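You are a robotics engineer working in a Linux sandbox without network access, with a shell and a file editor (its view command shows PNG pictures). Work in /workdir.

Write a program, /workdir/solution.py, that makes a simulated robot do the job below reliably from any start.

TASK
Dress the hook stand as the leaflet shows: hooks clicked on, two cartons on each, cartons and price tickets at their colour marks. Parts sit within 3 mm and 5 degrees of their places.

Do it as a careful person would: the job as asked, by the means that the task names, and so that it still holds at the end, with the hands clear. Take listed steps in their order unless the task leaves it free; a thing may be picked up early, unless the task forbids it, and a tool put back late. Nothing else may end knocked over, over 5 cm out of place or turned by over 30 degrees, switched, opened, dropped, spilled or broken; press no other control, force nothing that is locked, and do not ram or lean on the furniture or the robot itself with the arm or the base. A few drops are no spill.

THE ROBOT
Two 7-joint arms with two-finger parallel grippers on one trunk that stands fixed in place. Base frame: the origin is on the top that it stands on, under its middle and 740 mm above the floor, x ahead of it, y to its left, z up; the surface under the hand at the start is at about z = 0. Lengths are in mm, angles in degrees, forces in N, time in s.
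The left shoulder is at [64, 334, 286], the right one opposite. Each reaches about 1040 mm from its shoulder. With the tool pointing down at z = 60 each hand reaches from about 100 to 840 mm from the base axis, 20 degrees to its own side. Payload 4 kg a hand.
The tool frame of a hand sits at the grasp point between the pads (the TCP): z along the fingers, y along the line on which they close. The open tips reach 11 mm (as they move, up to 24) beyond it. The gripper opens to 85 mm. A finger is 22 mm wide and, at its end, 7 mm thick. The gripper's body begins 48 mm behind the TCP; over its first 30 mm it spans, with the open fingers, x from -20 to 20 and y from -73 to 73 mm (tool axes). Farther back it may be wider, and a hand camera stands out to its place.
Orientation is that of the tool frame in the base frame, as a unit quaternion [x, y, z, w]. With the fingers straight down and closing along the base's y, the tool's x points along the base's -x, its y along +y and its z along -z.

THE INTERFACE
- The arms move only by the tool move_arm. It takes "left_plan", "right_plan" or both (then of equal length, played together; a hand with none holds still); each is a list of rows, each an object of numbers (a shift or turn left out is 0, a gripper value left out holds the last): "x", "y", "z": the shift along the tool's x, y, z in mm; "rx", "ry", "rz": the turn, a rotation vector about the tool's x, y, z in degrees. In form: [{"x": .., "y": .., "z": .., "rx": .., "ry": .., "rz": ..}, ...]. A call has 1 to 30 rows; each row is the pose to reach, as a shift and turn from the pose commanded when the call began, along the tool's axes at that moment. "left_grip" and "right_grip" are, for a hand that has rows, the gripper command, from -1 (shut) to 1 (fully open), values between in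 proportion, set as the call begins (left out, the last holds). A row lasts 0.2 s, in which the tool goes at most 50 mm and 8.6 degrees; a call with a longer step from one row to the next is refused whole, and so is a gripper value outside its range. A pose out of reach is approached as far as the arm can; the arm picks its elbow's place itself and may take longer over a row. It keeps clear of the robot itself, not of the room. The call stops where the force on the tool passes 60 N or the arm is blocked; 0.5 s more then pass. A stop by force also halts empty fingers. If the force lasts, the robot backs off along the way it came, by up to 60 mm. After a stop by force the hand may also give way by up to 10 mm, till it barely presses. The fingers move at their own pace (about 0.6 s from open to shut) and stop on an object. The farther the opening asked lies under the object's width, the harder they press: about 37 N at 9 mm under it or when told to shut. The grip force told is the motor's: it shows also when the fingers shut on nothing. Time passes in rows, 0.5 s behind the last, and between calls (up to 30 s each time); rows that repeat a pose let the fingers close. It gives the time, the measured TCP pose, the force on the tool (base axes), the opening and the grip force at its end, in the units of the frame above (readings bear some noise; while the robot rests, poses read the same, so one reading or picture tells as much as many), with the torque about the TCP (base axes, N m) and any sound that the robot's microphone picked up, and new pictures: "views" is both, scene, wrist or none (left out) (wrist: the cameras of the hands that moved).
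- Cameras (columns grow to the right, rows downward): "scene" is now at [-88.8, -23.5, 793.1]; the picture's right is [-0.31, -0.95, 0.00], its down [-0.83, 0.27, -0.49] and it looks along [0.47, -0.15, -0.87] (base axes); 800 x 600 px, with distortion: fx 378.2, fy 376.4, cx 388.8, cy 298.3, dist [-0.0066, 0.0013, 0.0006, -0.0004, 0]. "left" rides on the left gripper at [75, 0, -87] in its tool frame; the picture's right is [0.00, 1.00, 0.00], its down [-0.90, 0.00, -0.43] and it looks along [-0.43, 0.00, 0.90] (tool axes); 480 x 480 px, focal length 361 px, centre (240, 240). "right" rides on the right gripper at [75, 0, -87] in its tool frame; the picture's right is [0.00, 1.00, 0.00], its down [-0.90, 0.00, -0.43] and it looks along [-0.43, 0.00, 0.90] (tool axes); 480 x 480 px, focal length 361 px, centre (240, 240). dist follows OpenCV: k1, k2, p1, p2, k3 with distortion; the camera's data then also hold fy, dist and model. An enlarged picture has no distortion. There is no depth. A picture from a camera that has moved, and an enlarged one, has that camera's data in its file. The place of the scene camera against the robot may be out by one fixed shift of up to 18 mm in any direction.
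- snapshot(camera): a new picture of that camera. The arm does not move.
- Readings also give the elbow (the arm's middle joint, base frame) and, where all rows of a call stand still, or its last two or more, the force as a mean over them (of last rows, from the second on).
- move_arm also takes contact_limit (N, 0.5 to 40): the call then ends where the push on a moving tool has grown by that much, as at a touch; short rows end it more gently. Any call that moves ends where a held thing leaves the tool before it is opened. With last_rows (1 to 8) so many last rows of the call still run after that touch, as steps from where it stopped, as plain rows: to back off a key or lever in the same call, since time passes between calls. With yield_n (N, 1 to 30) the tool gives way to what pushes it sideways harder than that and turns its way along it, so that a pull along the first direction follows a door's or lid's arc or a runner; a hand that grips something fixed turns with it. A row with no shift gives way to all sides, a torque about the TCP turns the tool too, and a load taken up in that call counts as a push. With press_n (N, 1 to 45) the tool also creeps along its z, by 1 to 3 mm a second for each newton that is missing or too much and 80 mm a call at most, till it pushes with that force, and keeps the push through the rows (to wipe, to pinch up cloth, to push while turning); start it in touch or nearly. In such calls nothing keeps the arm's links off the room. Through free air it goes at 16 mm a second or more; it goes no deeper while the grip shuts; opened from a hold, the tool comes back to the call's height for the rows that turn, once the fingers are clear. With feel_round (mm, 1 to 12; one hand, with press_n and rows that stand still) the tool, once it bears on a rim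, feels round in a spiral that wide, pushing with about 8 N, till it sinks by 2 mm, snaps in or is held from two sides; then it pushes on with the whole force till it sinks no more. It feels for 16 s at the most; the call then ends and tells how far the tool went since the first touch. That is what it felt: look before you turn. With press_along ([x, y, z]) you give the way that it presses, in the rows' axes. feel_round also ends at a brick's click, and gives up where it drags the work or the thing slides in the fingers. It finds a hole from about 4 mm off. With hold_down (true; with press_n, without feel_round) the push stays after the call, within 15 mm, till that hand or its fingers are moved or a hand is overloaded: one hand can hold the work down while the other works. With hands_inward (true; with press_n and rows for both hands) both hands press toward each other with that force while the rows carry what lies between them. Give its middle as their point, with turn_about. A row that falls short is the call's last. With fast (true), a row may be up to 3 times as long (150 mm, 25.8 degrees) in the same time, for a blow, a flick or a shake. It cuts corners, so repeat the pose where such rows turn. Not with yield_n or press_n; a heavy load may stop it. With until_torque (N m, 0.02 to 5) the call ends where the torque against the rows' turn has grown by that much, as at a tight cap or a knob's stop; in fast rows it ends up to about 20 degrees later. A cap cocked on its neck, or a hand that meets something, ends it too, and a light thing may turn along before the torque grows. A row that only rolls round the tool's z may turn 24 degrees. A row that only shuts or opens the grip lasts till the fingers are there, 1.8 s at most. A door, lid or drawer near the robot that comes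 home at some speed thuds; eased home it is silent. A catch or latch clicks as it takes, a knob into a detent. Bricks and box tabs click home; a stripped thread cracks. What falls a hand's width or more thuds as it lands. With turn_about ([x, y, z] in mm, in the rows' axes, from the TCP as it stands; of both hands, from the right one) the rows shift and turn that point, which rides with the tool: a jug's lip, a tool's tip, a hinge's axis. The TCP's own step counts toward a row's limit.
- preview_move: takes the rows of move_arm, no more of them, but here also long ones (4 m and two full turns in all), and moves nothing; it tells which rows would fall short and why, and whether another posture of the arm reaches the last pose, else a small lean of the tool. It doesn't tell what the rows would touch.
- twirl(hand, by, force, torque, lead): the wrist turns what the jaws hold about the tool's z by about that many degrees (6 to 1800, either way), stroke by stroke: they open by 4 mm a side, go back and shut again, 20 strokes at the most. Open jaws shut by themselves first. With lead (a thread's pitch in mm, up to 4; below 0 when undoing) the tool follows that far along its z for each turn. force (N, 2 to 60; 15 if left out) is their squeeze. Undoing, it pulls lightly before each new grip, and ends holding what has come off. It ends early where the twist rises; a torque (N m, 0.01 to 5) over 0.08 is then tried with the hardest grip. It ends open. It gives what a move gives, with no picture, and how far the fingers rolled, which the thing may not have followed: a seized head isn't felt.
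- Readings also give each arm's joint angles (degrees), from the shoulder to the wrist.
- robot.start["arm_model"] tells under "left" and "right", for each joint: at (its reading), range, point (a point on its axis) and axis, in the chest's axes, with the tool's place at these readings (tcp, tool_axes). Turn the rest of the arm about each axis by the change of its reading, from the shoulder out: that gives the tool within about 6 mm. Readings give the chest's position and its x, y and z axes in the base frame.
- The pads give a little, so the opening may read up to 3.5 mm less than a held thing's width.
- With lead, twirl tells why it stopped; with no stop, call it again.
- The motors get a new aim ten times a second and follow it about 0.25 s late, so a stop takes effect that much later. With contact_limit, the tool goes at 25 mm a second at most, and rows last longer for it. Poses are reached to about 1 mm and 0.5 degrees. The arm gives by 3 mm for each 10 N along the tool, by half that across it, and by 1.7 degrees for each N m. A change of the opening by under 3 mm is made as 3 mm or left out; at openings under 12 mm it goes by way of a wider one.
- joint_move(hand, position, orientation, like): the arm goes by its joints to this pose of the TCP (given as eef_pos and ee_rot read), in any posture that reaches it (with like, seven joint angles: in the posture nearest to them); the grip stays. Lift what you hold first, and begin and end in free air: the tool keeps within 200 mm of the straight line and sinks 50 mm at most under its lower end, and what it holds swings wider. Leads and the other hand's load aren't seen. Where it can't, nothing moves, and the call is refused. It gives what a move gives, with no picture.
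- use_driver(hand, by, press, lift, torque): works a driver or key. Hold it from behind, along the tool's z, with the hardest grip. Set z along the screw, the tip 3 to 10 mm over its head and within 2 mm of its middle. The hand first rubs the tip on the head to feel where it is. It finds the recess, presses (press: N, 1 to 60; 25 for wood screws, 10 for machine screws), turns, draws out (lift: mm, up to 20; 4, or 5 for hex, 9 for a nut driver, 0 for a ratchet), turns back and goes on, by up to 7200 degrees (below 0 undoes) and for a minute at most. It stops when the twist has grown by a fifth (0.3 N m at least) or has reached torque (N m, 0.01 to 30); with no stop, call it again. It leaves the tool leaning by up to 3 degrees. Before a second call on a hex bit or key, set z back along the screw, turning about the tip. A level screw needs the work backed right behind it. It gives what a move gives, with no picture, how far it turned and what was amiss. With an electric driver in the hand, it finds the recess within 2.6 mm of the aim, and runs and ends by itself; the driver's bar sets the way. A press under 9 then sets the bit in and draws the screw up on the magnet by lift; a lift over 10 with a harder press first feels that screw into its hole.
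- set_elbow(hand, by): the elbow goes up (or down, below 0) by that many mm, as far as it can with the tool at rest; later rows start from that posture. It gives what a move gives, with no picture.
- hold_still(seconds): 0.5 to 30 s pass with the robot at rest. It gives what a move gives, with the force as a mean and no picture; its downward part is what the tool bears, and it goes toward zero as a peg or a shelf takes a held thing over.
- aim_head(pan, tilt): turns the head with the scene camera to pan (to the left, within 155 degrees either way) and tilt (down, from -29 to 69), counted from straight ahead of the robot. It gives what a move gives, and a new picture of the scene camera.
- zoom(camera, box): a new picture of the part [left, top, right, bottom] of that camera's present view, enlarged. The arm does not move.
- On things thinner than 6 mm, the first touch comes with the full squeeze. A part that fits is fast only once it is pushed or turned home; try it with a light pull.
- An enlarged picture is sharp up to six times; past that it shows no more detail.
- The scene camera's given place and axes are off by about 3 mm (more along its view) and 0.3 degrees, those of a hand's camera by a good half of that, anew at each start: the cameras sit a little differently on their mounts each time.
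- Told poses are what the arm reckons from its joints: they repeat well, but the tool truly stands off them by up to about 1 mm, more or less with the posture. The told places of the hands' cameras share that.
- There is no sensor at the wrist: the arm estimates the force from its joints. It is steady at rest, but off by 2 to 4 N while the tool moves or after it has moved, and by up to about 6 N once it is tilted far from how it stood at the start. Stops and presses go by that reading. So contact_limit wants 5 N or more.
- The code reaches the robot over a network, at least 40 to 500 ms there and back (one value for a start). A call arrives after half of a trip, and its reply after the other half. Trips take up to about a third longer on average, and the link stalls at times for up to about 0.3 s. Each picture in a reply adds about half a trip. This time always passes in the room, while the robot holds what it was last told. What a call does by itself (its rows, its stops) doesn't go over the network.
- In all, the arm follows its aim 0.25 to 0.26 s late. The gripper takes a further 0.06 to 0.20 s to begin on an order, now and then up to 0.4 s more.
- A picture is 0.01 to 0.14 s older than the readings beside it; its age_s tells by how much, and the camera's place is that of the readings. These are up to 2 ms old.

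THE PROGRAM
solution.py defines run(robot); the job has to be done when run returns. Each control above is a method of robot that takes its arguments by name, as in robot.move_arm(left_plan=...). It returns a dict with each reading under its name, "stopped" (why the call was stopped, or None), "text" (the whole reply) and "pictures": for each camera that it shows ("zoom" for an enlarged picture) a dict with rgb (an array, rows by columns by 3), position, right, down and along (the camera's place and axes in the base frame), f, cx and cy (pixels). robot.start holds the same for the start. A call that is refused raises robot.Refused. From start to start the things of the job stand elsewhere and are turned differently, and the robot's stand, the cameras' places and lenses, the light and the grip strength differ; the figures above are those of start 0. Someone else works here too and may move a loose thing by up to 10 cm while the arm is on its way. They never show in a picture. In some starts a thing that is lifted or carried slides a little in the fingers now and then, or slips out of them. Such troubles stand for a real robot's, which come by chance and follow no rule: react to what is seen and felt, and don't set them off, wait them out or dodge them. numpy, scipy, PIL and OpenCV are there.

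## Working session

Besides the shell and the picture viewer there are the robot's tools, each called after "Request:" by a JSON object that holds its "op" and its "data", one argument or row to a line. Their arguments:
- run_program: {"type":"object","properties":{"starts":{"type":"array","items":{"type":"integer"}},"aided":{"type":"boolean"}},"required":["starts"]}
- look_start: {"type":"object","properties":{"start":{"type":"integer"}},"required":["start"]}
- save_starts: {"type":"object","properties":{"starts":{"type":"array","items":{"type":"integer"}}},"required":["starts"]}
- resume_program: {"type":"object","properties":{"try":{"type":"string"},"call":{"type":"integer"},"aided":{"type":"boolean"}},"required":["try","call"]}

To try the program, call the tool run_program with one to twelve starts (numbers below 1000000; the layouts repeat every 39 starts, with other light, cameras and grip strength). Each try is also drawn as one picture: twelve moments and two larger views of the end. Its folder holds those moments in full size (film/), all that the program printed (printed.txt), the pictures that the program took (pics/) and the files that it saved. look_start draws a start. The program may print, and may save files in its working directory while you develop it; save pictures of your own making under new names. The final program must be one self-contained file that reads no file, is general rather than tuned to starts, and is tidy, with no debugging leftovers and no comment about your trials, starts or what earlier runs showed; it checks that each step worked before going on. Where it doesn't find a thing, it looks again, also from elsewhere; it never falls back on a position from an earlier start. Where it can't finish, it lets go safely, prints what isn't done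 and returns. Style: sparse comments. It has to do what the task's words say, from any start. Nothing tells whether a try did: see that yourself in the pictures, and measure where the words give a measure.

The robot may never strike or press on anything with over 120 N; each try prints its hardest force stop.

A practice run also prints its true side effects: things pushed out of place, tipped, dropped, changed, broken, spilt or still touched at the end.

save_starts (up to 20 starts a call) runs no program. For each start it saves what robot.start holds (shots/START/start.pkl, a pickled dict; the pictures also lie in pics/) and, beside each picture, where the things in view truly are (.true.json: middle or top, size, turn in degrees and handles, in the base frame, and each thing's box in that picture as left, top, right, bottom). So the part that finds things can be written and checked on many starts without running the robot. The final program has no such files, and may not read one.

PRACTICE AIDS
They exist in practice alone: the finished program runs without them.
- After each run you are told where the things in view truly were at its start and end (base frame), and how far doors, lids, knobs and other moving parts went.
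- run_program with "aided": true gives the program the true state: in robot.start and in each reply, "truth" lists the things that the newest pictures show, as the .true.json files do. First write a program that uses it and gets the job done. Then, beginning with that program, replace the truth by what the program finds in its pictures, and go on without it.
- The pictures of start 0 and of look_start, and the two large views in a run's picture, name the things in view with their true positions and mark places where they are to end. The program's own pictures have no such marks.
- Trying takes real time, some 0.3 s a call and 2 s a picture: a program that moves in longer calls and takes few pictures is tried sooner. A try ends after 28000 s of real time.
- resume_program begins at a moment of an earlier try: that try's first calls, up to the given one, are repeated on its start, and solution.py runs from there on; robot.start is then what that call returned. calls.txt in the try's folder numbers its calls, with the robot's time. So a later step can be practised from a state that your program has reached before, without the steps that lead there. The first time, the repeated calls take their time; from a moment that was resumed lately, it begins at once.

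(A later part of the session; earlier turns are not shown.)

```bash
cd /workdir && wc -l src/*.py && ls dev && ls runs 2>/dev/null | tail -20; ls
```

```text
   358 src/a_geom.py
   371 src/b_sight.py
   160 src/c_arm.py
   401 src/d_world.py
   337 src/e_plan.py
   804 src/f_work.py
  2431 total
at_stand.py
ba.py
base.py
build.sh
buildh.sh
buildr.sh
builds.sh
cover.py
cr.py
crop.py
drop.py
edit.py
inhand.py
kin.py
lib.py
meas.py
mont.py
push.py
replay.py
resume.py
slips.py
stands.json
sum.py
t3.py
tr.sh
trace.py
023_start20
023_start21
023_start22
024_start21
025_start11
025_start13
025_start19
025_start23
025_start24
025_start25
025_start3
025_start4
026_start11
027_start4
028_start4
029_start4
030_start13
030_start23
030_start24
030_start3
__pycache__
dev
pics
runs
shots
solution.py
src
start0
```

```bash
cd /workdir && cat src/f_work.py | sed -n 1,420p
```

```text
# ---------------------------------------------------------------- looking about

def head_search(robot):
    """The head's view and the stand in it; the head turns if the stand isn't in sight."""
    picture, (pan, tilt) = robot.start["pictures"]["scene"], robot.start["head pan, tilt"]
    for turn in (0, 25, -25, 55, -55):
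        if turn:
            picture = robot.aim_head(pan=float(pan + turn), tilt=float(tilt))["pictures"]["scene"]
        view = View(picture, camera_of(picture))
        result = find_stand(view, itertools.product(range(160, 520, 110), range(-440, 441, 110)))
        if result.support > 0.5:
            return view, level(result.X, 0.0)
    raise Trouble("the stand is not in sight")


class Scout:
    """Takes the nearer arm about the table and keeps the world up to date with what its camera sees."""

    def __init__(self, robot):
        head, stand = head_search(robot)
        self.arm, self.other = sorted((Arm(robot, side) for side in ("left", "right")),
                                      key=lambda arm: np.linalg.norm(arm.reach.shoulder - stand[:3, 3]))
        self.world = World(stand, self.arm.reach.shoulder, self.other.reach.shoulder)
        self.world.chart(head)
        self.load, self.in_hand = None, np.eye(4)
        self.came_from = self.arm.tool

    def planner(self, *without):
        return Planner(self.arm.reach, self.world, (self.load, *without))

    def make_room(self):
        x, y, _ = self.other.reach.shoulder
        self.other.fold(pose(x + 400, y, 1020, pitch=-110, roll=180))

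    def balls(self, opening=None):
        """The hand as it is and as it is about to open or shut, with its load."""
        balls = [hand_balls(gap) for gap in {round(self.arm.gap), round(self.arm.gap if opening is None else opening)}]
        return np.vstack(balls + ([load_balls(self.load.shape, self.in_hand)] if self.load else []))

    def travel(self, B, opening=None):
        """Go to B by a clear way and take a picture there; if the arm can't follow that way, by another."""
        arm = self.arm
        for detour in (False, True):
            arm.straighten()
            arcs = self.planner().route(arm.tool, B, self.balls(opening), bool(self.load), self.came_from, detour)
            self.came_from = arm.aim = arm.tool
            with contextlib.suppress(OutOfReach):
                arm.fly(arcs, opening)
                note("travel", len(arcs), six(arm.tool), np.round(apart(arm.tool, B), 1), arm.read("joint angles").round())
                if max(apart(arm.tool, B)) < 6:
                    return arm.view
        raise Trouble("the arm falls short")

    def viewpoints(self, target, distance, sides, slants):
        planner, reach, balls = self.planner(), self.arm.reach, self.balls(None if self.load else FULL_GAP)
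        for side, slant in itertools.product(sides, slants):
            B = looking(target, distance, side, slant)
            if reach.room(B) > 4 and reach.lean(B) > -14 and lowest(B, balls) > LAYER + 15 and planner.gap(B, balls) > 18:
                yield B

    def go_to_any(self, poses):
        for B in poses:
            with contextlib.suppress(Trouble):
                return self.travel(B, None if self.load else FULL_GAP)
        return None

    def view_of(self, target, distance, sides, slants):
        """A picture from the first of these viewpoints that the hand gets to."""
        if self.go_to_any(self.viewpoints(target, distance, sides, slants)) is None:
            raise Trouble("there is no place to look from")
        return self.arm.view

    def calibrate(self):
        """Three views of the stand give its place, the camera's seat on the hand and the order of the colours."""
        arm, world = self.arm, self.world
        for _ in range(3):
            S = world.stand
            sides = heading(S) + np.array([-65, 0, 65]) * np.sign(-arm.reach.shoulder[1])
            views = [self.view_of(carry(S, (70, 0, 40)), 430, side + np.array([0, 25, -25, 50, -50]), (30, 20, 40, 10))
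                     for side in sides]
            told = views[0].camera
            result = fit(STAND, "stand", S, views, (20, 20, 0.1, 0.02, 0.02, 3), 12, mount=(2, 2, 3, 0.2, 0.2, 0.2))
            shown, count = world.marks(views, result.X)
            world.colours = [COLOURS[i] for i in shown.argmax(1)]
            note("calibrate", six(result.X), np.round(result[1:], 2), world.colours, shown.max(1).round(), count)
            if result.support > 0.75 and len(set(world.colours)) == len(COLOURS) and all(shown.max(1) > 0.6 * count):
                arm.trim = arm.trim @ inv(told) @ views[0].camera
                world.set_stand(level(result.X, 0.0))
                return views
            self.seek_stand(arm.view)
        raise Trouble("the stand and its marks can't be made out")

    def seek_stand(self, view):
        x, y, _ = carry(self.world.stand, STAND.middle)
        result = find_stand(view, itertools.product((x - 60, x + 60), (y - 60, y + 60)))
        note("seek stand", None if result.X is None else six(result.X), np.round(result[1:], 2))
        if result.support > 0.6:
            self.world.set_stand(level(result.X, 0.0))

    def sight_stand(self, reach=3.0):
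        """Measure the stand in the newest picture; false if it isn't where it was."""
        world, view = self.world, self.arm.view
        result = world.measure_stand(view, reach)
        shown, count = world.marks([view], result.X)
        astray = sum(row.sum() - row[COLOURS.index(colour)] for row, colour in zip(shown, world.colours))
        note("stand", six(result.X), np.round(result[1:], 2), round(astray), count.sum())
        if result.support < 0.64 and result.seen > 30 or astray > max(5, 0.3 * count.sum()):
            return False
        if result.seen > 70:
            world.set_stand(level(result.X, np.clip(result.X[2, 3], -2, 2)))
        return True

    def find_stand_again(self):
        for side in (0, 50, -50):
            S = self.world.stand
            view = self.view_of(carry(S, (60, 0, 40)), 520, (heading(S) + side, heading(S)), (15, 25, 5, 35))
            if not self.sight_stand():
                self.seek_stand(view)
            if self.sight_stand():
                return
        raise Trouble("the stand can't be found")

    def stand_has_moved(self):
        """Whether the newest picture, taken for something else, plainly shows the stand out of its place."""
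        result = self.world.measure_stand(self.arm.view, 3.0)
        note("  stand?", np.round(result[1:], 2)) if result.seen > 200 and result.support < 0.6 else None
        return result.seen > 200 and result.support < 0.53

    def notice(self):
        self.world.check(self.arm.view, [self.load])
        self.world.search([self.arm.view], [self.load])

    def scan(self, views):
        views.append(self.arm.view)
        self.world.check(views[-1])
        self.world.search(views[-6:])
        self.world.chart(views[-1])
        if self.stand_has_moved():
            self.find_stand_again()

    def hunt(self, wanted, limit, views=()):
        """While `wanted()` lists parts, study what may be one of them, or else look over the likeliest places."""
        views = list(views)
        for _ in range(limit):
            parts = wanted()
            if not parts:
                break
            hint = self.world.lead(parts)
            if hint is None:
                self.sweep(parts, views)
            else:
                self.study(hint, views)

    def sweep(self, parts, views):
        world, shoulder = self.world, self.arm.reach.shoulder
        want = world.likely(parts) * (np.linalg.norm(CELLS - shoulder, axis=1) < 900)

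        def worth(B):
            view = self.arm.foresee(B)
            novel = min((np.linalg.norm(view.eye - old.eye) / 250 for old in views), default=1.0)
            return want[world.in_sight(view)].sum() * (0.3 + 0.7 * min(novel, 1.0))

        target = CELLS[cv2.GaussianBlur(want.reshape(GRID.shape[:2]), (0, 0), 4).argmax()] + (0, 0, 20)
        sides = math.degrees(math.atan2(*(target - shoulder)[1::-1])) + np.array([0, 45, -45, 90, -90])
        poses = [B for distance in (430, 500) for B in self.viewpoints(target, distance, sides, (10, 30, 50, -10, -30))]
        for part in parts:
            part.unsearched[np.linalg.norm(CELLS - target, axis=1) < 120] *= 0.5
        if self.go_to_any(sorted(poses, key=worth, reverse=True)[:3]):
            note("sweep", target.round(), len(world.known()))
            self.scan(views)

    def study(self, hint, views):
        """Look at a patch closely and aslant from several sides, until it is made out or proves to be nothing."""
        world, spot, close, count = self.world, hint.spot, [], len(self.world.missing(hint.paint))
        screens = Boxes(world.screens())
        for part in world.missing(hint.paint):
            part.unstudied[np.linalg.norm((CELLS - spot)[:, :2], axis=1) < 70] *= 0.02

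        def worth(tool):
            view = self.arm.foresee(tool)
            clear = view.shows(spot + CORNERS * (20, 20, 10), screens).mean()
            return clear * min(55, *(parallax([view, old], spot) for old in close), 99) - apart(tool, self.arm.tool)[1] / 20

        for _ in range(5):
            poses = sorted(self.viewpoints(spot, 330, range(0, 360, 30), (45, 30, 10, -20, -40, 60)), key=worth, reverse=True)
            if not self.go_to_any(poses[:4]):
                return
            close.append(self.arm.view)
            self.scan(views)
            if len(world.missing(hint.paint)) < count:
                return
            cloud, corner, spot, size = world.carve(close + [hint.view] * (len(close) < 2), hint.paint, spot)
            note("study", hint.paint, spot.round(), size)
            if size < 15 or len(close) > 2 and world.make_out(close, hint.paint, cloud, corner, spot):
                return

    def survey(self):
        """Find the hooks, the cartons and the rack of tickets."""
        world = self.world
        views = self.calibrate()
        for n, view in enumerate(views, 1):
            world.search(views[n:] + views[:n])
            world.chart(view)

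        def wanted():
            racked = any(part.shape is TICKET for part in world.known())
            return [part for part in world.parts if part.X is None and not (racked and part.shape is TICKET)]

        self.hunt(wanted, 10, views)


# ---------------------------------------------------------------- the work

CARTON_SQUEEZE = 5.5
SWING = 1.2
SWUNG = pose(*CARTON.middle, pitch=-0.85) @ pose(*-CARTON.middle)
PRESSER = pose(-1, 0, 28, pitch=20, roll=180) @ pose(-11, 0, -tip_reach(0))
LOOSE = (3, 3, 1.5, 3, 2, 3)
SETTLED = {HOOK: LOOSE, CARTON: (3, 3, 0.4, 0.7, 0.3, 3), TICKET: (1, 1.5, 1.5, 1, 2, 1)}
SLIDES = sorted(itertools.product(range(0, 31, 6), range(-72, 73, 12)), key=lambda s: s[0] + abs(s[1]))


class Dresser(Scout):
    def __init__(self, robot):
        super().__init__(robot)
        self.jobs, self.trail, self.presses = [], [], Counter()
        self.glimpse, self.shaken = None, False

    def left(self):
        return [job for job in self.jobs if not any(part.job is job for part in self.world.parts)]

    def dress(self):
        """Do the steps in their order; within a step, the job that has been tried least."""
        self.make_room()
        self.survey()
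        self.jobs, tries = jobs_for(self.world.colours), Counter()
        while self.left():
            step = self.left()[0].step
            job = min((job for job in self.left() if job.step == step), key=lambda job: tries[job.name] // 2)
            tries[job.name] += 1
            if tries[job.name] > 14:
                raise Trouble(f"the {job.name} can't be fitted")
            note("=====", job.name)
            try:
                self.do(job)
            except Trouble as trouble:
                note("TROUBLE", trouble)
                self.back_out(job)
            if self.load:
                self.put_aside(job)
            if "pop" in self.arm.heard:
                self.doubt_hook(self.arm.heard.pop("pop"))
            if self.shaken or job.step > 0 and all(other.step > job.step for other in self.left()):
                self.inspect()

    def doubt_hook(self, spot):
        """The hook nearest to this spot has come unclicked."""
        hooks = [part for part in self.world.parts if part.shape is HOOK and part.job]
        for hook in sorted(hooks, key=lambda hook: np.linalg.norm(hook.middle - spot))[:1]:
            hook.job, self.shaken = None, bool(self.hung())

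    def stand_clear(self):
        """End with nothing in the fingers and the hand well above everything."""
        with contextlib.suppress(Trouble):
            self.retrace()
            if self.load:
                self.put_aside(None)
        with contextlib.suppress(Trouble):
            if lowest(self.arm.tool, self.balls()) < RAIL_TOP + 40:
                self.travel(raised(self.arm.tool, RAIL_TOP + 50 - lowest(self.arm.tool, self.balls())))

    def do(self, job):
        """Shift, drag or clear the way until the part can be fitted, and fit it."""
        for _ in range(8):
            plan = self.choose(job)
            note("plan", plan.action, plan.part.paint, six(plan.part.X), plan.worth and round(plan.worth, 1), plan.hold and six(plan.hold.tool)[3:], plan.descent and (plan.descent.opening, len(plan.descent.way)), None if plan.spot is None else six(plan.spot))
            if plan.action == "press":
                self.travel(raised(self.world.stand @ job.goal @ PRESSER, 70), 0.0)
                return self.press_home(plan.part, job)
            if plan.action == "drag":
                self.drag(plan)
            elif plan.action == "unhang":
                self.unhang(plan)
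            elif plan.action == "shift":
                self.take(plan)
                self.lift()
                self.set_down(plan.spot)
            elif self.left()[0].step < job.step:
                return None
            elif plan.part.shape is CARTON and plan.part.on_stand is not None:
                self.take(plan)
                self.arm.go(self.arm.aim, look=True)
                self.sight_load(SLIDES[:1])
                return self.settle(job)
            else:
                self.take(plan)
                self.lift()
                return self.place(job)

    def place(self, job):
        """Fit the part in the hand; when that goes wrong and it is still held, draw back and try again."""
        for nudge in (0.0, 1.0, -1.0):
            self.check_hold(job)
            try:
                self.approach(job)
                return {HOOK: self.clip_on, CARTON: self.hang, TICKET: self.slot_in}[job.shape](job, nudge)
            except Trouble as trouble:
                note("trouble", trouble)
                self.back_out(job)
                self.glimpse = None
                if not self.load:
                    return

    def choose(self, job):
        world = self.world
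        if job.step == 1:
            own = self.hung(job.goal[1, 3], 30)
            beside = [part for part in self.hung(job.goal[1, 3], 130) if part not in own and part.on_stand[0, 3] > np.mean(CARTON_X)]
            for part in own:
                part.job = None
            if own[:-1] + beside:
                return self.unhanging(own[:-1] + beside)
        kind = [p for p in world.parts if p.shape is job.shape and p.paint == job.paint and p.job is None]
        missing = [part for part in kind if part.X is None]
        if any(part.last_seen is not None for part in missing) or missing == kind:
            self.hunt(lambda: missing if all(part.X is None for part in missing) else [], 10)
        kind = [part for part in kind if part.X is not None]
        if not kind:
            raise Trouble("the part can't be found")
        kind = [part for part in kind if part.on_stand is not None and abs(part.on_stand[1, 3] - job.goal[1, 3]) < 30] or kind
        for part in kind:
            if part.shape is HOOK and HOOK.differs(part.X, world.stand @ job.goal) < 9:
                return Plan("press", part)
        kind = [part for part in kind if world.on_plate(part.middle)] or kind
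        too_early = self.left()[0].step < job.step and world.on_plate(kind[0].middle)
        plans = [] if too_early else list(filter(None, (self.planner(part).direct(part, part.X, job) for part in kind)))
        loose = [part for part in kind if part not in self.hung()]
        if not any(plan.worth > 10 for plan in plans):
            plans += filter(None, (self.planner(part).shifting(part, job) for part in loose))
        plans = plans or self.clearing(loose, job) or list(filter(None, (self.planner(part).dragging(part) for part in loose)))
        if plans:
            return max(plans, key=lambda plan: plan.worth)
        over = [other for other in self.hung() if other not in kind and world.on_plate(kind[0].middle, 20)
                and np.linalg.norm((other.middle - kind[0].middle)[:2]) < 130]
        if over:
            return self.unhanging(sorted(over, key=lambda other: abs(carry(inv(other.X), kind[0].middle)[1]) // 43))
        for part in kind:
            part.forget()
        raise Trouble("there is no way to take the part")

    def clearing(self, parts, job):
        """Plans to shift a loose neighbour that stands in the way."""
        plans = []
        for part, other in itertools.product(parts, self.world.known(parts)):
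            if other.on_stand is None and np.linalg.norm(other.middle - part.middle) < 160:
                planner = self.planner(part, other)
                if planner.direct(part, part.X, job) or planner.shifting(part, job):
                    plans += filter(None, [self.planner(other).shifting(other, None)])
        return plans

    def hung(self, y=0.0, within=math.inf):
        """The cartons that hang about this place along the rail, the foremost first."""
        cartons = [part for part in self.world.known() if part.shape is CARTON and part.on_stand is not None]
        return sorted((part for part in cartons if abs(part.on_stand[1, 3] - y) < within), key=lambda part: -part.on_stand[0, 3])

    def job_at(self, carton):
        return min((job for job in self.jobs if job.shape is CARTON), key=lambda job: apart(job.goal, carton.on_stand)[0])

    def unhanging(self, cartons):
        """A plan to take off the first of these cartons that has none before it and that the hand gets at."""
        for part in cartons:
            if part is self.hung(part.on_stand[1, 3], 30)[0]:
                plan = self.planner(part).direct(part, part.X, self.job_at(part))
                if plan:
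                    return plan._replace(action="unhang")
        raise Trouble("the carton that is in the way can't be taken off")

    def work(self, *legs, **how):
        """Move among things; the way is kept, to back out by it."""
        self.trail.append(self.arm.aim)
        return self.arm.go(*legs, **how)

    def retrace(self):
        while self.trail:
            self.arm.go(self.trail[-1], step=15)
            self.trail.pop()

    def back_out(self, job):
        """Back to free air. A part that has left the fingers is looked for at its place, else it counts as lost."""
        arm, where = self.arm, self.arm.tool @ self.in_hand
        for _ in range(3):
            with contextlib.suppress(Trouble):
                arm.wait()
                self.retrace()
                break
        self.trail = []
        if self.load and not arm.holding():
            part, self.load = self.load, None
            part.forget()
            part.last_seen = where[:3, 3] * (1, 1, 0)
            note("dropped", part.last_seen.round())
            self.shaken |= self.world.on_plate(part.last_seen, 120) and bool(self.hung())
            with contextlib.suppress(Trouble):
                if job and part.shape is job.shape and apart(where, self.world.stand @ job.goal)[0] < 90:
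                    self.view_of(carry(self.world.stand @ job.goal, part.shape.middle), 300, [heading(self.world.stand)], (35, 45, 25))
                    self.examine(part, job)

    def confirm(self, part, X, top, opening):
        """Measure a part from the pose `top` above its hold or, if it isn't seen well from there, from elsewhere."""
        arm, world = self.arm, self.world
        screens = Boxes(world.screens([part]))

        def shown(tool):
            view = arm.foresee(tool)
            return min(0.6, view.shows(carry(X, part.shape.hull), screens).mean()) * shows_face(view, part.shape, X)

        if shown(top) > 0.55:
            self.travel(top, opening)
        else:
            sides = math.degrees(math.atan2(*(top @ CAMERA - X)[1::-1, 3])) + np.array([0, 40, -40, 90, -90, 180])
```

```bash
cd /workdir && cat src/f_work.py | sed -n 420,804p
```

```text
            sides = math.degrees(math.atan2(*(top @ CAMERA - X)[1::-1, 3])) + np.array([0, 40, -40, 90, -90, 180])
            poses = sorted(self.viewpoints(part.middle, 330, sides, (25, 40, 10, 55)), key=shown, reverse=True)
            if not self.go_to_any(poses[:4]):
                raise Trouble("there is no place to look from")
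        if self.stand_has_moved():
            self.find_stand_again()
            raise Trouble("the stand has been moved")
        self.notice()
        if part.X is None:
            raise Trouble("the part has gone")
        result = world.measure(part, part.X, [arm.view], 3.0)
        note("  part", six(result.X), np.round(result[1:], 2), round(part.shape.differs(X, result.X), 1))
        if not is_likely(result, part.shape):
            part.forget()
            raise Trouble("the part is not as it seemed")
        part.X = result.X
        return min((part.X @ twin for twin in part.shape.twins), key=lambda Y: apart(X, Y)[1])

    def reach_for(self, plan):
        """Look at the part once more and go down to its hold; tells its pose."""
        arm, part, hold, X, descent = self.arm, plan.part, plan.hold, plan.X, plan.descent
        for _ in range(3):
            before, X = X, self.confirm(part, X, descent.way[-1], descent.opening)
            shift, planner = part.shape.differs(before, X), self.planner(part)
            descent = planner.taking(part.shape, X, hold) if hold.width else planner.pressing(X, hold)
            if descent.ease < 0.3:
                raise Trouble("there is no room for the hand")
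            if shift < 10:
                break
        else:
            raise Trouble("the part doesn't stay in its place")
        tool, *way, top = descent.way
        if max(apart(arm.tool, top)) > 15:
            self.travel(top, descent.opening)
        elif abs(descent.opening - arm.gap) > 3 or shift > 3:
            arm.go(top, opening=descent.opening)
        self.trail = [top]
        for M in way[::-1] + [tool] * (hold.width > 0):
            first = between(arm.aim, M, min(1.0, 25 / max(apart(arm.aim, M)[0], 1)))
            if arm.go(first, M, touch=8) and apart(arm.tool, M)[0] > 2:
                part.forget()
                raise Trouble("the hand met something")
            self.trail.append(M)
        return X

    def take(self, plan):
        arm, part, hold = self.arm, plan.part, plan.hold
        self.reach_for(plan)
        tool, opening = self.trail.pop(), arm.gap
        arm.fingers(hold.width - CARTON_SQUEEZE if part.shape is CARTON else 0.0)
        if part.shape is TICKET and arm.gap > hold.width + 0.4:
            arm.fingers(arm.gap + 6)
            arm.fingers(0.0)
        note("  gap", arm.gap, arm.read("finger_force"), np.round(apart(arm.tool, tool), 1))
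        if not arm.holding() or abs(arm.gap - hold.width) > 4:
            arm.fingers(opening)
            part.forget()
            raise Trouble("the grip missed")
        self.load, self.in_hand, self.glimpse, part.on_stand, part.job = part, inv(hold.tool), None, None, None

    def drag(self, plan):
        arm, part, hold = self.arm, plan.part, plan.hold
        X = self.reach_for(plan)
        goal = plan.spot @ inv(plan.X) @ X
        if not arm.go(raised(X @ hold.tool, 2), raised(X @ hold.tool, -5), touch=6) or (arm.tool - X @ hold.tool)[2, 3] > 4:
            part.forget()
            raise Trouble("the finger tips did not come to bear on the part")
        start = raised(arm.aim, -2.5)
        note("  bear", six(inv(X @ hold.tool) @ arm.tool), arm.read("force"))
        arm.go(start, line(start, goal @ inv(X) @ start, 5, 3), step=5)
        note("  drawn", arm.read("force"))
        part.X, part.on_stand, part.spread = goal, None, LEANING
        self.trail = (self.planner(part).pressing(goal, hold).way or [None, *self.trail[::-1]])[:0:-1]
        self.retrace()
        part.forget()

    def unhang(self, plan):
        arm, job, x = self.arm, self.job_at(plan.part), plan.part.on_stand[0, 3]
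        self.take(plan)
        arm.go(arm.aim, look=True)
        self.sight_load(SLIDES[:1])
        self.trail = [self.planner().gate(job, inv(self.in_hand))]
        if arm.go(self.bring(raised(hanging(x, job.goal[1, 3]), 3.5)), self.bring(job.near), touch=6):
            self.trail = []
            part = self.let_go(job)
            self.withdraw(45, 35)
            self.examine(part, job)
            raise Trouble("the carton won't come off")
        self.retrace()
        self.put_aside(job)

    def lift(self):
        arm = self.arm
        if arm.go(between(arm.aim, self.trail[-1], min(1.0, 14 / apart(arm.aim, self.trail[-1])[0])), touch=14):
            arm.fingers(arm.gap + 10)
            self.load = None
            raise Trouble("the part is stuck")
        self.trail[0] = raised(self.trail[0], max(0.0, LAYER + 30 - lowest(self.trail[0], self.balls())))
        arm.go(*self.trail[::-1], step=30, look=True)
        self.trail = []
        self.sight_load()

    def lies_as_before(self):
        """Whether the print on the part in the hand is where the camera saw it last."""
        if self.arm.gap < 1.2:
            raise Trouble("the part has left the fingers")
        if self.glimpse is None or self.load.shape is HOOK:
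            return False
        return same_print(self.glimpse[0], self.arm.view, self.load.shape.drawn.at(self.glimpse[1])[0])

    def sight_load(self, slides=SLIDES):
        """Measure how the part lies in the fingers."""
        arm, part, view, still = self.arm, self.load, self.arm.view, self.lies_as_before()
        tool, squeeze = view.camera @ inv(arm.mount), np.eye(4)
        pads, before = tool @ pose(z=tip_reach(arm.gap) - 6), tool @ self.in_hand
        round_it = {"blocks": Boxes(self.world.screens([part])), "alike": self.world.alike(part)}
        closing = np.abs(self.in_hand[1, :3]).argmax()
        spread, reach = np.array([4, 4, 4, *[3 if part.shape is TICKET and closing else 0.7] * 3]), 4.0
        spread[[closing, closing + 3]] = 1.5, 6
        if still:
            spread, reach = np.minimum(spread, 0.3), 2.0
        if part.shape is CARTON:
            squeeze[closing, closing] = min(1.0, arm.gap / (2 * CARTON.solid.halves[0, closing]))
        fits = []
        for sink, pitch in slides[:1] if still else slides:
            X = raised(pads @ pose(pitch=pitch) @ inv(pads) @ before, -sink)
            fits.append(fit(part.shape, part.paint, X @ squeeze, [view], spread, reach, frame(pads[:3, 3], X[:3, :3]), **round_it))
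            if fits[-1].support > 0.85 and fits[-1].fill > 0.5 and fits[-1].seen > 45:
                break
        best = max(fits, key=lambda result: merit(result) + 0.08 * (result is fits[0]) - 5 / (result.seen + 1))
        X = best.X @ inv(squeeze)
        note("  load", still, six(inv(before) @ X), np.round(best[1:], 2), len(fits))
        if not is_likely(best, part.shape):
            self.glimpse = None
            raise Trouble("the part can't be made out in the hand")
        part.X, self.in_hand, self.glimpse = X, inv(tool) @ X, (view, X)

    def hold(self):
        return Hold(inv(self.in_hand), round(self.arm.gap), 0.0)

    def bring(self, on_stand):
        return self.world.stand @ on_stand @ inv(self.in_hand)

    def check_hold(self, job):
        if self.planner().fitting(job, self.hold()) < 1:
            raise Trouble("the part can't be fitted as it is held")

    def approach(self, job):
        """Bring the part before its place, and line it up by the camera."""
        self.travel(self.planner().gate(job, inv(self.in_hand)))
        self.sight_load()
        if not self.sight_stand(7.0):
            self.find_stand_again()
            raise Trouble("the stand has been moved")
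        self.notice()
        self.check_hold(job)
        self.work(self.bring(job.near), step=25, look=True)
        self.line_up(job.near)

    def line_up(self, on_stand):
        """Close to the stand: see that the part hasn't slid, and correct its pose."""
        for _ in range(4):
            if self.load.shape is HOOK:
                self.sight_load()
            elif not self.lies_as_before():
                before = self.in_hand
                self.sight_load(SLIDES[:1])
                if self.load.shape.differs(before, self.in_hand) > 2.5:
                    raise Trouble("the part has slid")
            self.load.X = self.arm.tool @ self.in_hand
            if not self.sight_stand():
                raise Trouble("the stand is not where it was")
            error = self.load.shape.differs(self.load.X, self.world.stand @ on_stand)
            note("  line up", six(inv(self.world.stand @ on_stand) @ self.load.X), round(error, 1))
            if error < 2.5:
                return
            if self.arm.go(self.bring(on_stand), touch=6, look=True):
                raise Trouble("the part met something")
        raise Trouble("the part won't line up")

    def let_go(self, job):
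        part = self.load
        self.arm.fingers(self.arm.gap + RELEASE[part.shape] + (part.shape is CARTON))
        part.X, part.on_stand = self.world.stand @ job.goal, job.goal
        self.load, self.trail = None, []
        return part

    def clip_on(self, job, nudge):
        arm, shift = self.arm, pose(0.6 * nudge)
        if self.work(self.bring(raised(job.near @ shift, -2)), self.bring(raised(job.goal @ shift, HOOK_LET_GO)), touch=7):
            raise Trouble("the hook caught on the rail")
        part = self.let_go(job)
        arm.go(raised(arm.aim, 45), step=15)
        self.press_home(part, job)

    def press_home(self, part, job):
        """Push the clip down with shut fingers until it clicks."""
        arm, world = self.arm, self.world
        arm.go(raised(world.stand @ job.goal @ PRESSER, 25), opening=0, look=True)
        self.examine(part, job)
        if part.X is None or HOOK.differs(part.on_stand, job.goal) > 9:
            raise Trouble("the hook doesn't sit on the rail")
        presser = world.stand @ job.goal @ PRESSER
        arm.heard.pop("snap", None)
        for force in (24, 34):
            self.work(raised(presser, 6), raised(presser, -force / 2), touch=force)
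            note("  press", six(inv(presser) @ arm.tool), arm.read("force"), list(arm.heard))
            self.retrace()
            self.presses[job.name] += HOOK.differs(part.on_stand, job.goal) < 2.5
            if "snap" in arm.heard or self.presses[job.name] > 3:
                part.job, part.on_stand, part.X = job, job.goal, world.stand @ job.goal
                return arm.go(raised(presser, 50), opening=60)
        raise Trouble("the hook did not click")

    def hang(self, job, nudge):
        shift = pose(z=nudge)
        if self.work(self.bring(job.near @ shift @ pose(-2)), self.bring(self.threaded(job) @ shift), touch=6, look=True):
            raise Trouble("the carton caught on the hook")
        self.settle(job)

    @staticmethod
    def threaded(job):
        """Let go, a carton swings forward a little, as it bears on the sloping wire."""
        return job.goal @ pose(-SWING, 0, 3.5)

    def settle(self, job):
        arm, threaded = self.arm, self.threaded(job)
        self.line_up(threaded)
        arm.go(self.bring(threaded), self.bring(raised(threaded, -3.7)), step=2)
        part = self.let_go(job)
        self.withdraw(45, 35)
        self.accept(part, job)

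    def slot_in(self, job, nudge):
        """Lower the ticket; where it meets the slot's rim, try a little farther back and forward."""
        arm = self.arm
        self.trail.append(arm.aim)
        for shift in (-0.8, -1.6, 0.0, -2.4, 0.8):
            goal = job.goal @ pose(shift, yaw=2 * nudge)
            arm.go(self.bring(raised(goal, 13)), self.bring(raised(goal, -0.5)), touch=10)
            height = (inv(self.world.stand @ job.goal) @ arm.tool @ self.in_hand)[2, 3]
            note("  slot", shift, round(height, 1), arm.read("force"))
            if height < 3:
                break
            arm.go(raised(arm.aim, 5))
        else:
            raise Trouble("the ticket caught on its slot")
        part = self.let_go(job)
        self.withdraw(30, 70)
        self.accept(part, job)

    def withdraw(self, back, up):
        clear = self.arm.aim @ pose(z=-back)
        self.trail = [raised(clear, up), clear]
        self.arm.go(clear, raised(clear, up), step=15, look=True)
        self.trail = []

    def set_down(self, spot):
        arm, part = self.arm, self.load
        self.travel(hover(spot @ inv(self.in_hand), self.balls(), 30))
        self.sight_load()
        self.notice()
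        tool = spot @ inv(self.in_hand)
        if self.planner().taking(part.shape, raised(spot, 8), self.hold(), extras=(14,)).ease < 1:
            raise Trouble("there is no room to set the part down")
        self.work(raised(tool, arm.aim[2, 3] - tool[2, 3] - 15), raised(tool, 15), step=20)
        arm.go(raised(tool, -0.3), touch=6)
        self.release(spot)

    def release(self, X):
        arm, part = self.arm, self.load
        arm.fingers(min(arm.gap + 14, FULL_GAP))
        part.X, part.spread, self.load = X, RESTING, None
        arm.go(raised(arm.aim, 35), step=10)
        arm.go(self.trail[0], look=True)
        self.trail = []
        self.notice()

    def put_aside(self, job):
        """Set the held part down on a free place: properly if it can be made out, else by touch."""
        part = self.load
        spots = self.planner().free_spots(self.arm.tool[:3, 3])
        ways = [functools.partial(self.park, spots, onward, rest) for onward in (job, None) for rest in part.shape.rests]
        for way in ways + [functools.partial(self.lay_down, cell) for cell in (*spots[:4], None)]:
            try:
                way()
            except Trouble as trouble:
                note("aside", trouble)
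                self.back_out(job)
            if not self.load:
                return
        raise Trouble("there is nowhere to set the part down")

    def park(self, spots, job, rest):
        job = job if job and job.shape is self.load.shape else None
        spot = self.planner().parking(self.load, self.hold(), rest, spots, job)
        if spot is not None:
            self.set_down(spot)

    def lay_down(self, cell):
        """Lower the part until it touches, at this place or else where the hand is."""
        arm, part = self.arm, self.load
        if cell is not None:
            self.travel(moved(arm.tool, cell + (0, 0, 220) - arm.tool[:3, 3]))
        if self.world.depth_on_top(arm.tool[:3, 3]) < 50:
            raise Trouble("the hand is not over the top")
        self.work(raised(arm.aim, -lowest(arm.aim, hand_balls(arm.gap))), touch=6)
        self.release(arm.tool @ self.in_hand)
        part.forget()

    def examine(self, part, job, views=None):
        """Measure a part at or near its place on the stand; if it isn't there, it counts as lost."""
        world, y = self.world, job.goal[1, 3]
        part.X = world.stand @ job.goal
        if views is None:
            self.sight_stand()
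        starts = {HOOK: [job.goal @ pose(0, 0, z, pitch=pitch) for z in (8, 14, 20) for pitch in (0, 15)],
                  CARTON: [hanging(x, y) for x in range(14, int(HOOK_TIP), 6)],
                  TICKET: [job.goal @ pose(0, 0, z, roll=roll) for z in (0, 4, 9) for roll in (0, 8, -8)]}[part.shape]
        taken = [other.X for other in world.known([part]) if other.on_stand is not None and other.shape is part.shape]
        fits = []
        settled = job.goal @ SWUNG if part.shape is CARTON else job.goal
        for start, spread in [(settled, SETTLED[part.shape]), *((start, LOOSE) for start in starts)]:
            fits.append(world.measure(part, world.stand @ start, views or [self.arm.view], 3.5, spread))
            if any(part.shape.differs(other, fits[-1].X) < 19 for other in taken):
                fits.pop()
            elif fits[-1].support > 0.8 and fits[-1].fill > 0.5:
                break
        best = max(fits, key=lambda result: merit(result) + 0.08 * (result is fits[0]), default=Fit(None, 0.0, 0, 0.0))
        note("  examine", job.name, None if best.X is None else six(inv(world.stand @ job.goal) @ best.X), np.round(best[1:], 2), len(fits))
        if not is_likely(best, part.shape) or best is not fits[0] and best.support < 0.65 or not world.can_be(part.shape, best.X):
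            part.forget()
        else:
            part.X, part.on_stand, part.spread = best.X, inv(world.stand) @ best.X, LOOSE

    def accept(self, part, job, views=None):
        """Count the job as done if the part sits right (a ticket can't sit too low). A measure from one picture,
        or of a half hidden carton, is trusted less."""
        self.examine(part, job, views)
        part.job = None
        if part.X is not None:
            sunk = max(0.0, (job.goal - part.on_stand)[2, 3]) if part.shape is TICKET else 0.0
            distance, angle = apart(raised(part.on_stand, sunk), job.goal, part.shape.middle)
            note("  off", np.round(carry(part.on_stand, part.shape.middle) - carry(job.goal, part.shape.middle), 1), round(angle, 1))
            hidden = part.shape is CARTON and self.hung(part.on_stand[1, 3], 30)[0] is not part
            if max(distance / 2.6, angle / 4.3) < (2 if not views else 1.5 if hidden else 1):
                part.job = job

    def look_over(self, ys, distance):
        """Three views of the stand from the front, aimed at these places along it."""
        views = []
        for y, side, slant in zip(ys, (-25, 0, 25), (50, 20, 50)):
            S = self.world.stand
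            with contextlib.suppress(Trouble):
                views.append(self.view_of(carry(S, (60, y, 90)), distance, heading(S) + np.array([side, 0]), (slant, 35, 20)))
                if not self.sight_stand(5.0):
                    self.find_stand_again()
                    views = [self.arm.view]
                self.notice()
        return views

    def inspect(self):
        """Measure the cartons and tickets; those that don't sit right, also at a closer look, are to be done again."""
        done, self.shaken = [(part, part.job) for part in self.world.parts if part.job and part.shape is not HOOK], False
        for ys, distance in [((-100, 0, 100), 370), *(((y, y, y), 300) for y in STATIONS)]:
            doubted = [(part, job) for part, job in done if distance > 300 or not part.job and job.goal[1, 3] == ys[0]]
            views = self.look_over(ys, distance) if doubted else []
            for part, job in doubted if views else ():
                self.accept(part, job, views)


def run(robot):
    try:
        dresser = Dresser(robot)
    except (Trouble, robot.Refused) as trouble:
        print(f"Nothing is done: {trouble}.")
        return
    try:
        dresser.dress()
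    except Trouble as trouble:
        print(f"Stopped: {trouble}.")
    finally:
        dresser.stand_clear()
    undone = [job.name for job in dresser.left()] if dresser.jobs else ["all of it"]
    print(f"Not done: {', '.join(undone)}." if undone else "The stand is dressed.")
```

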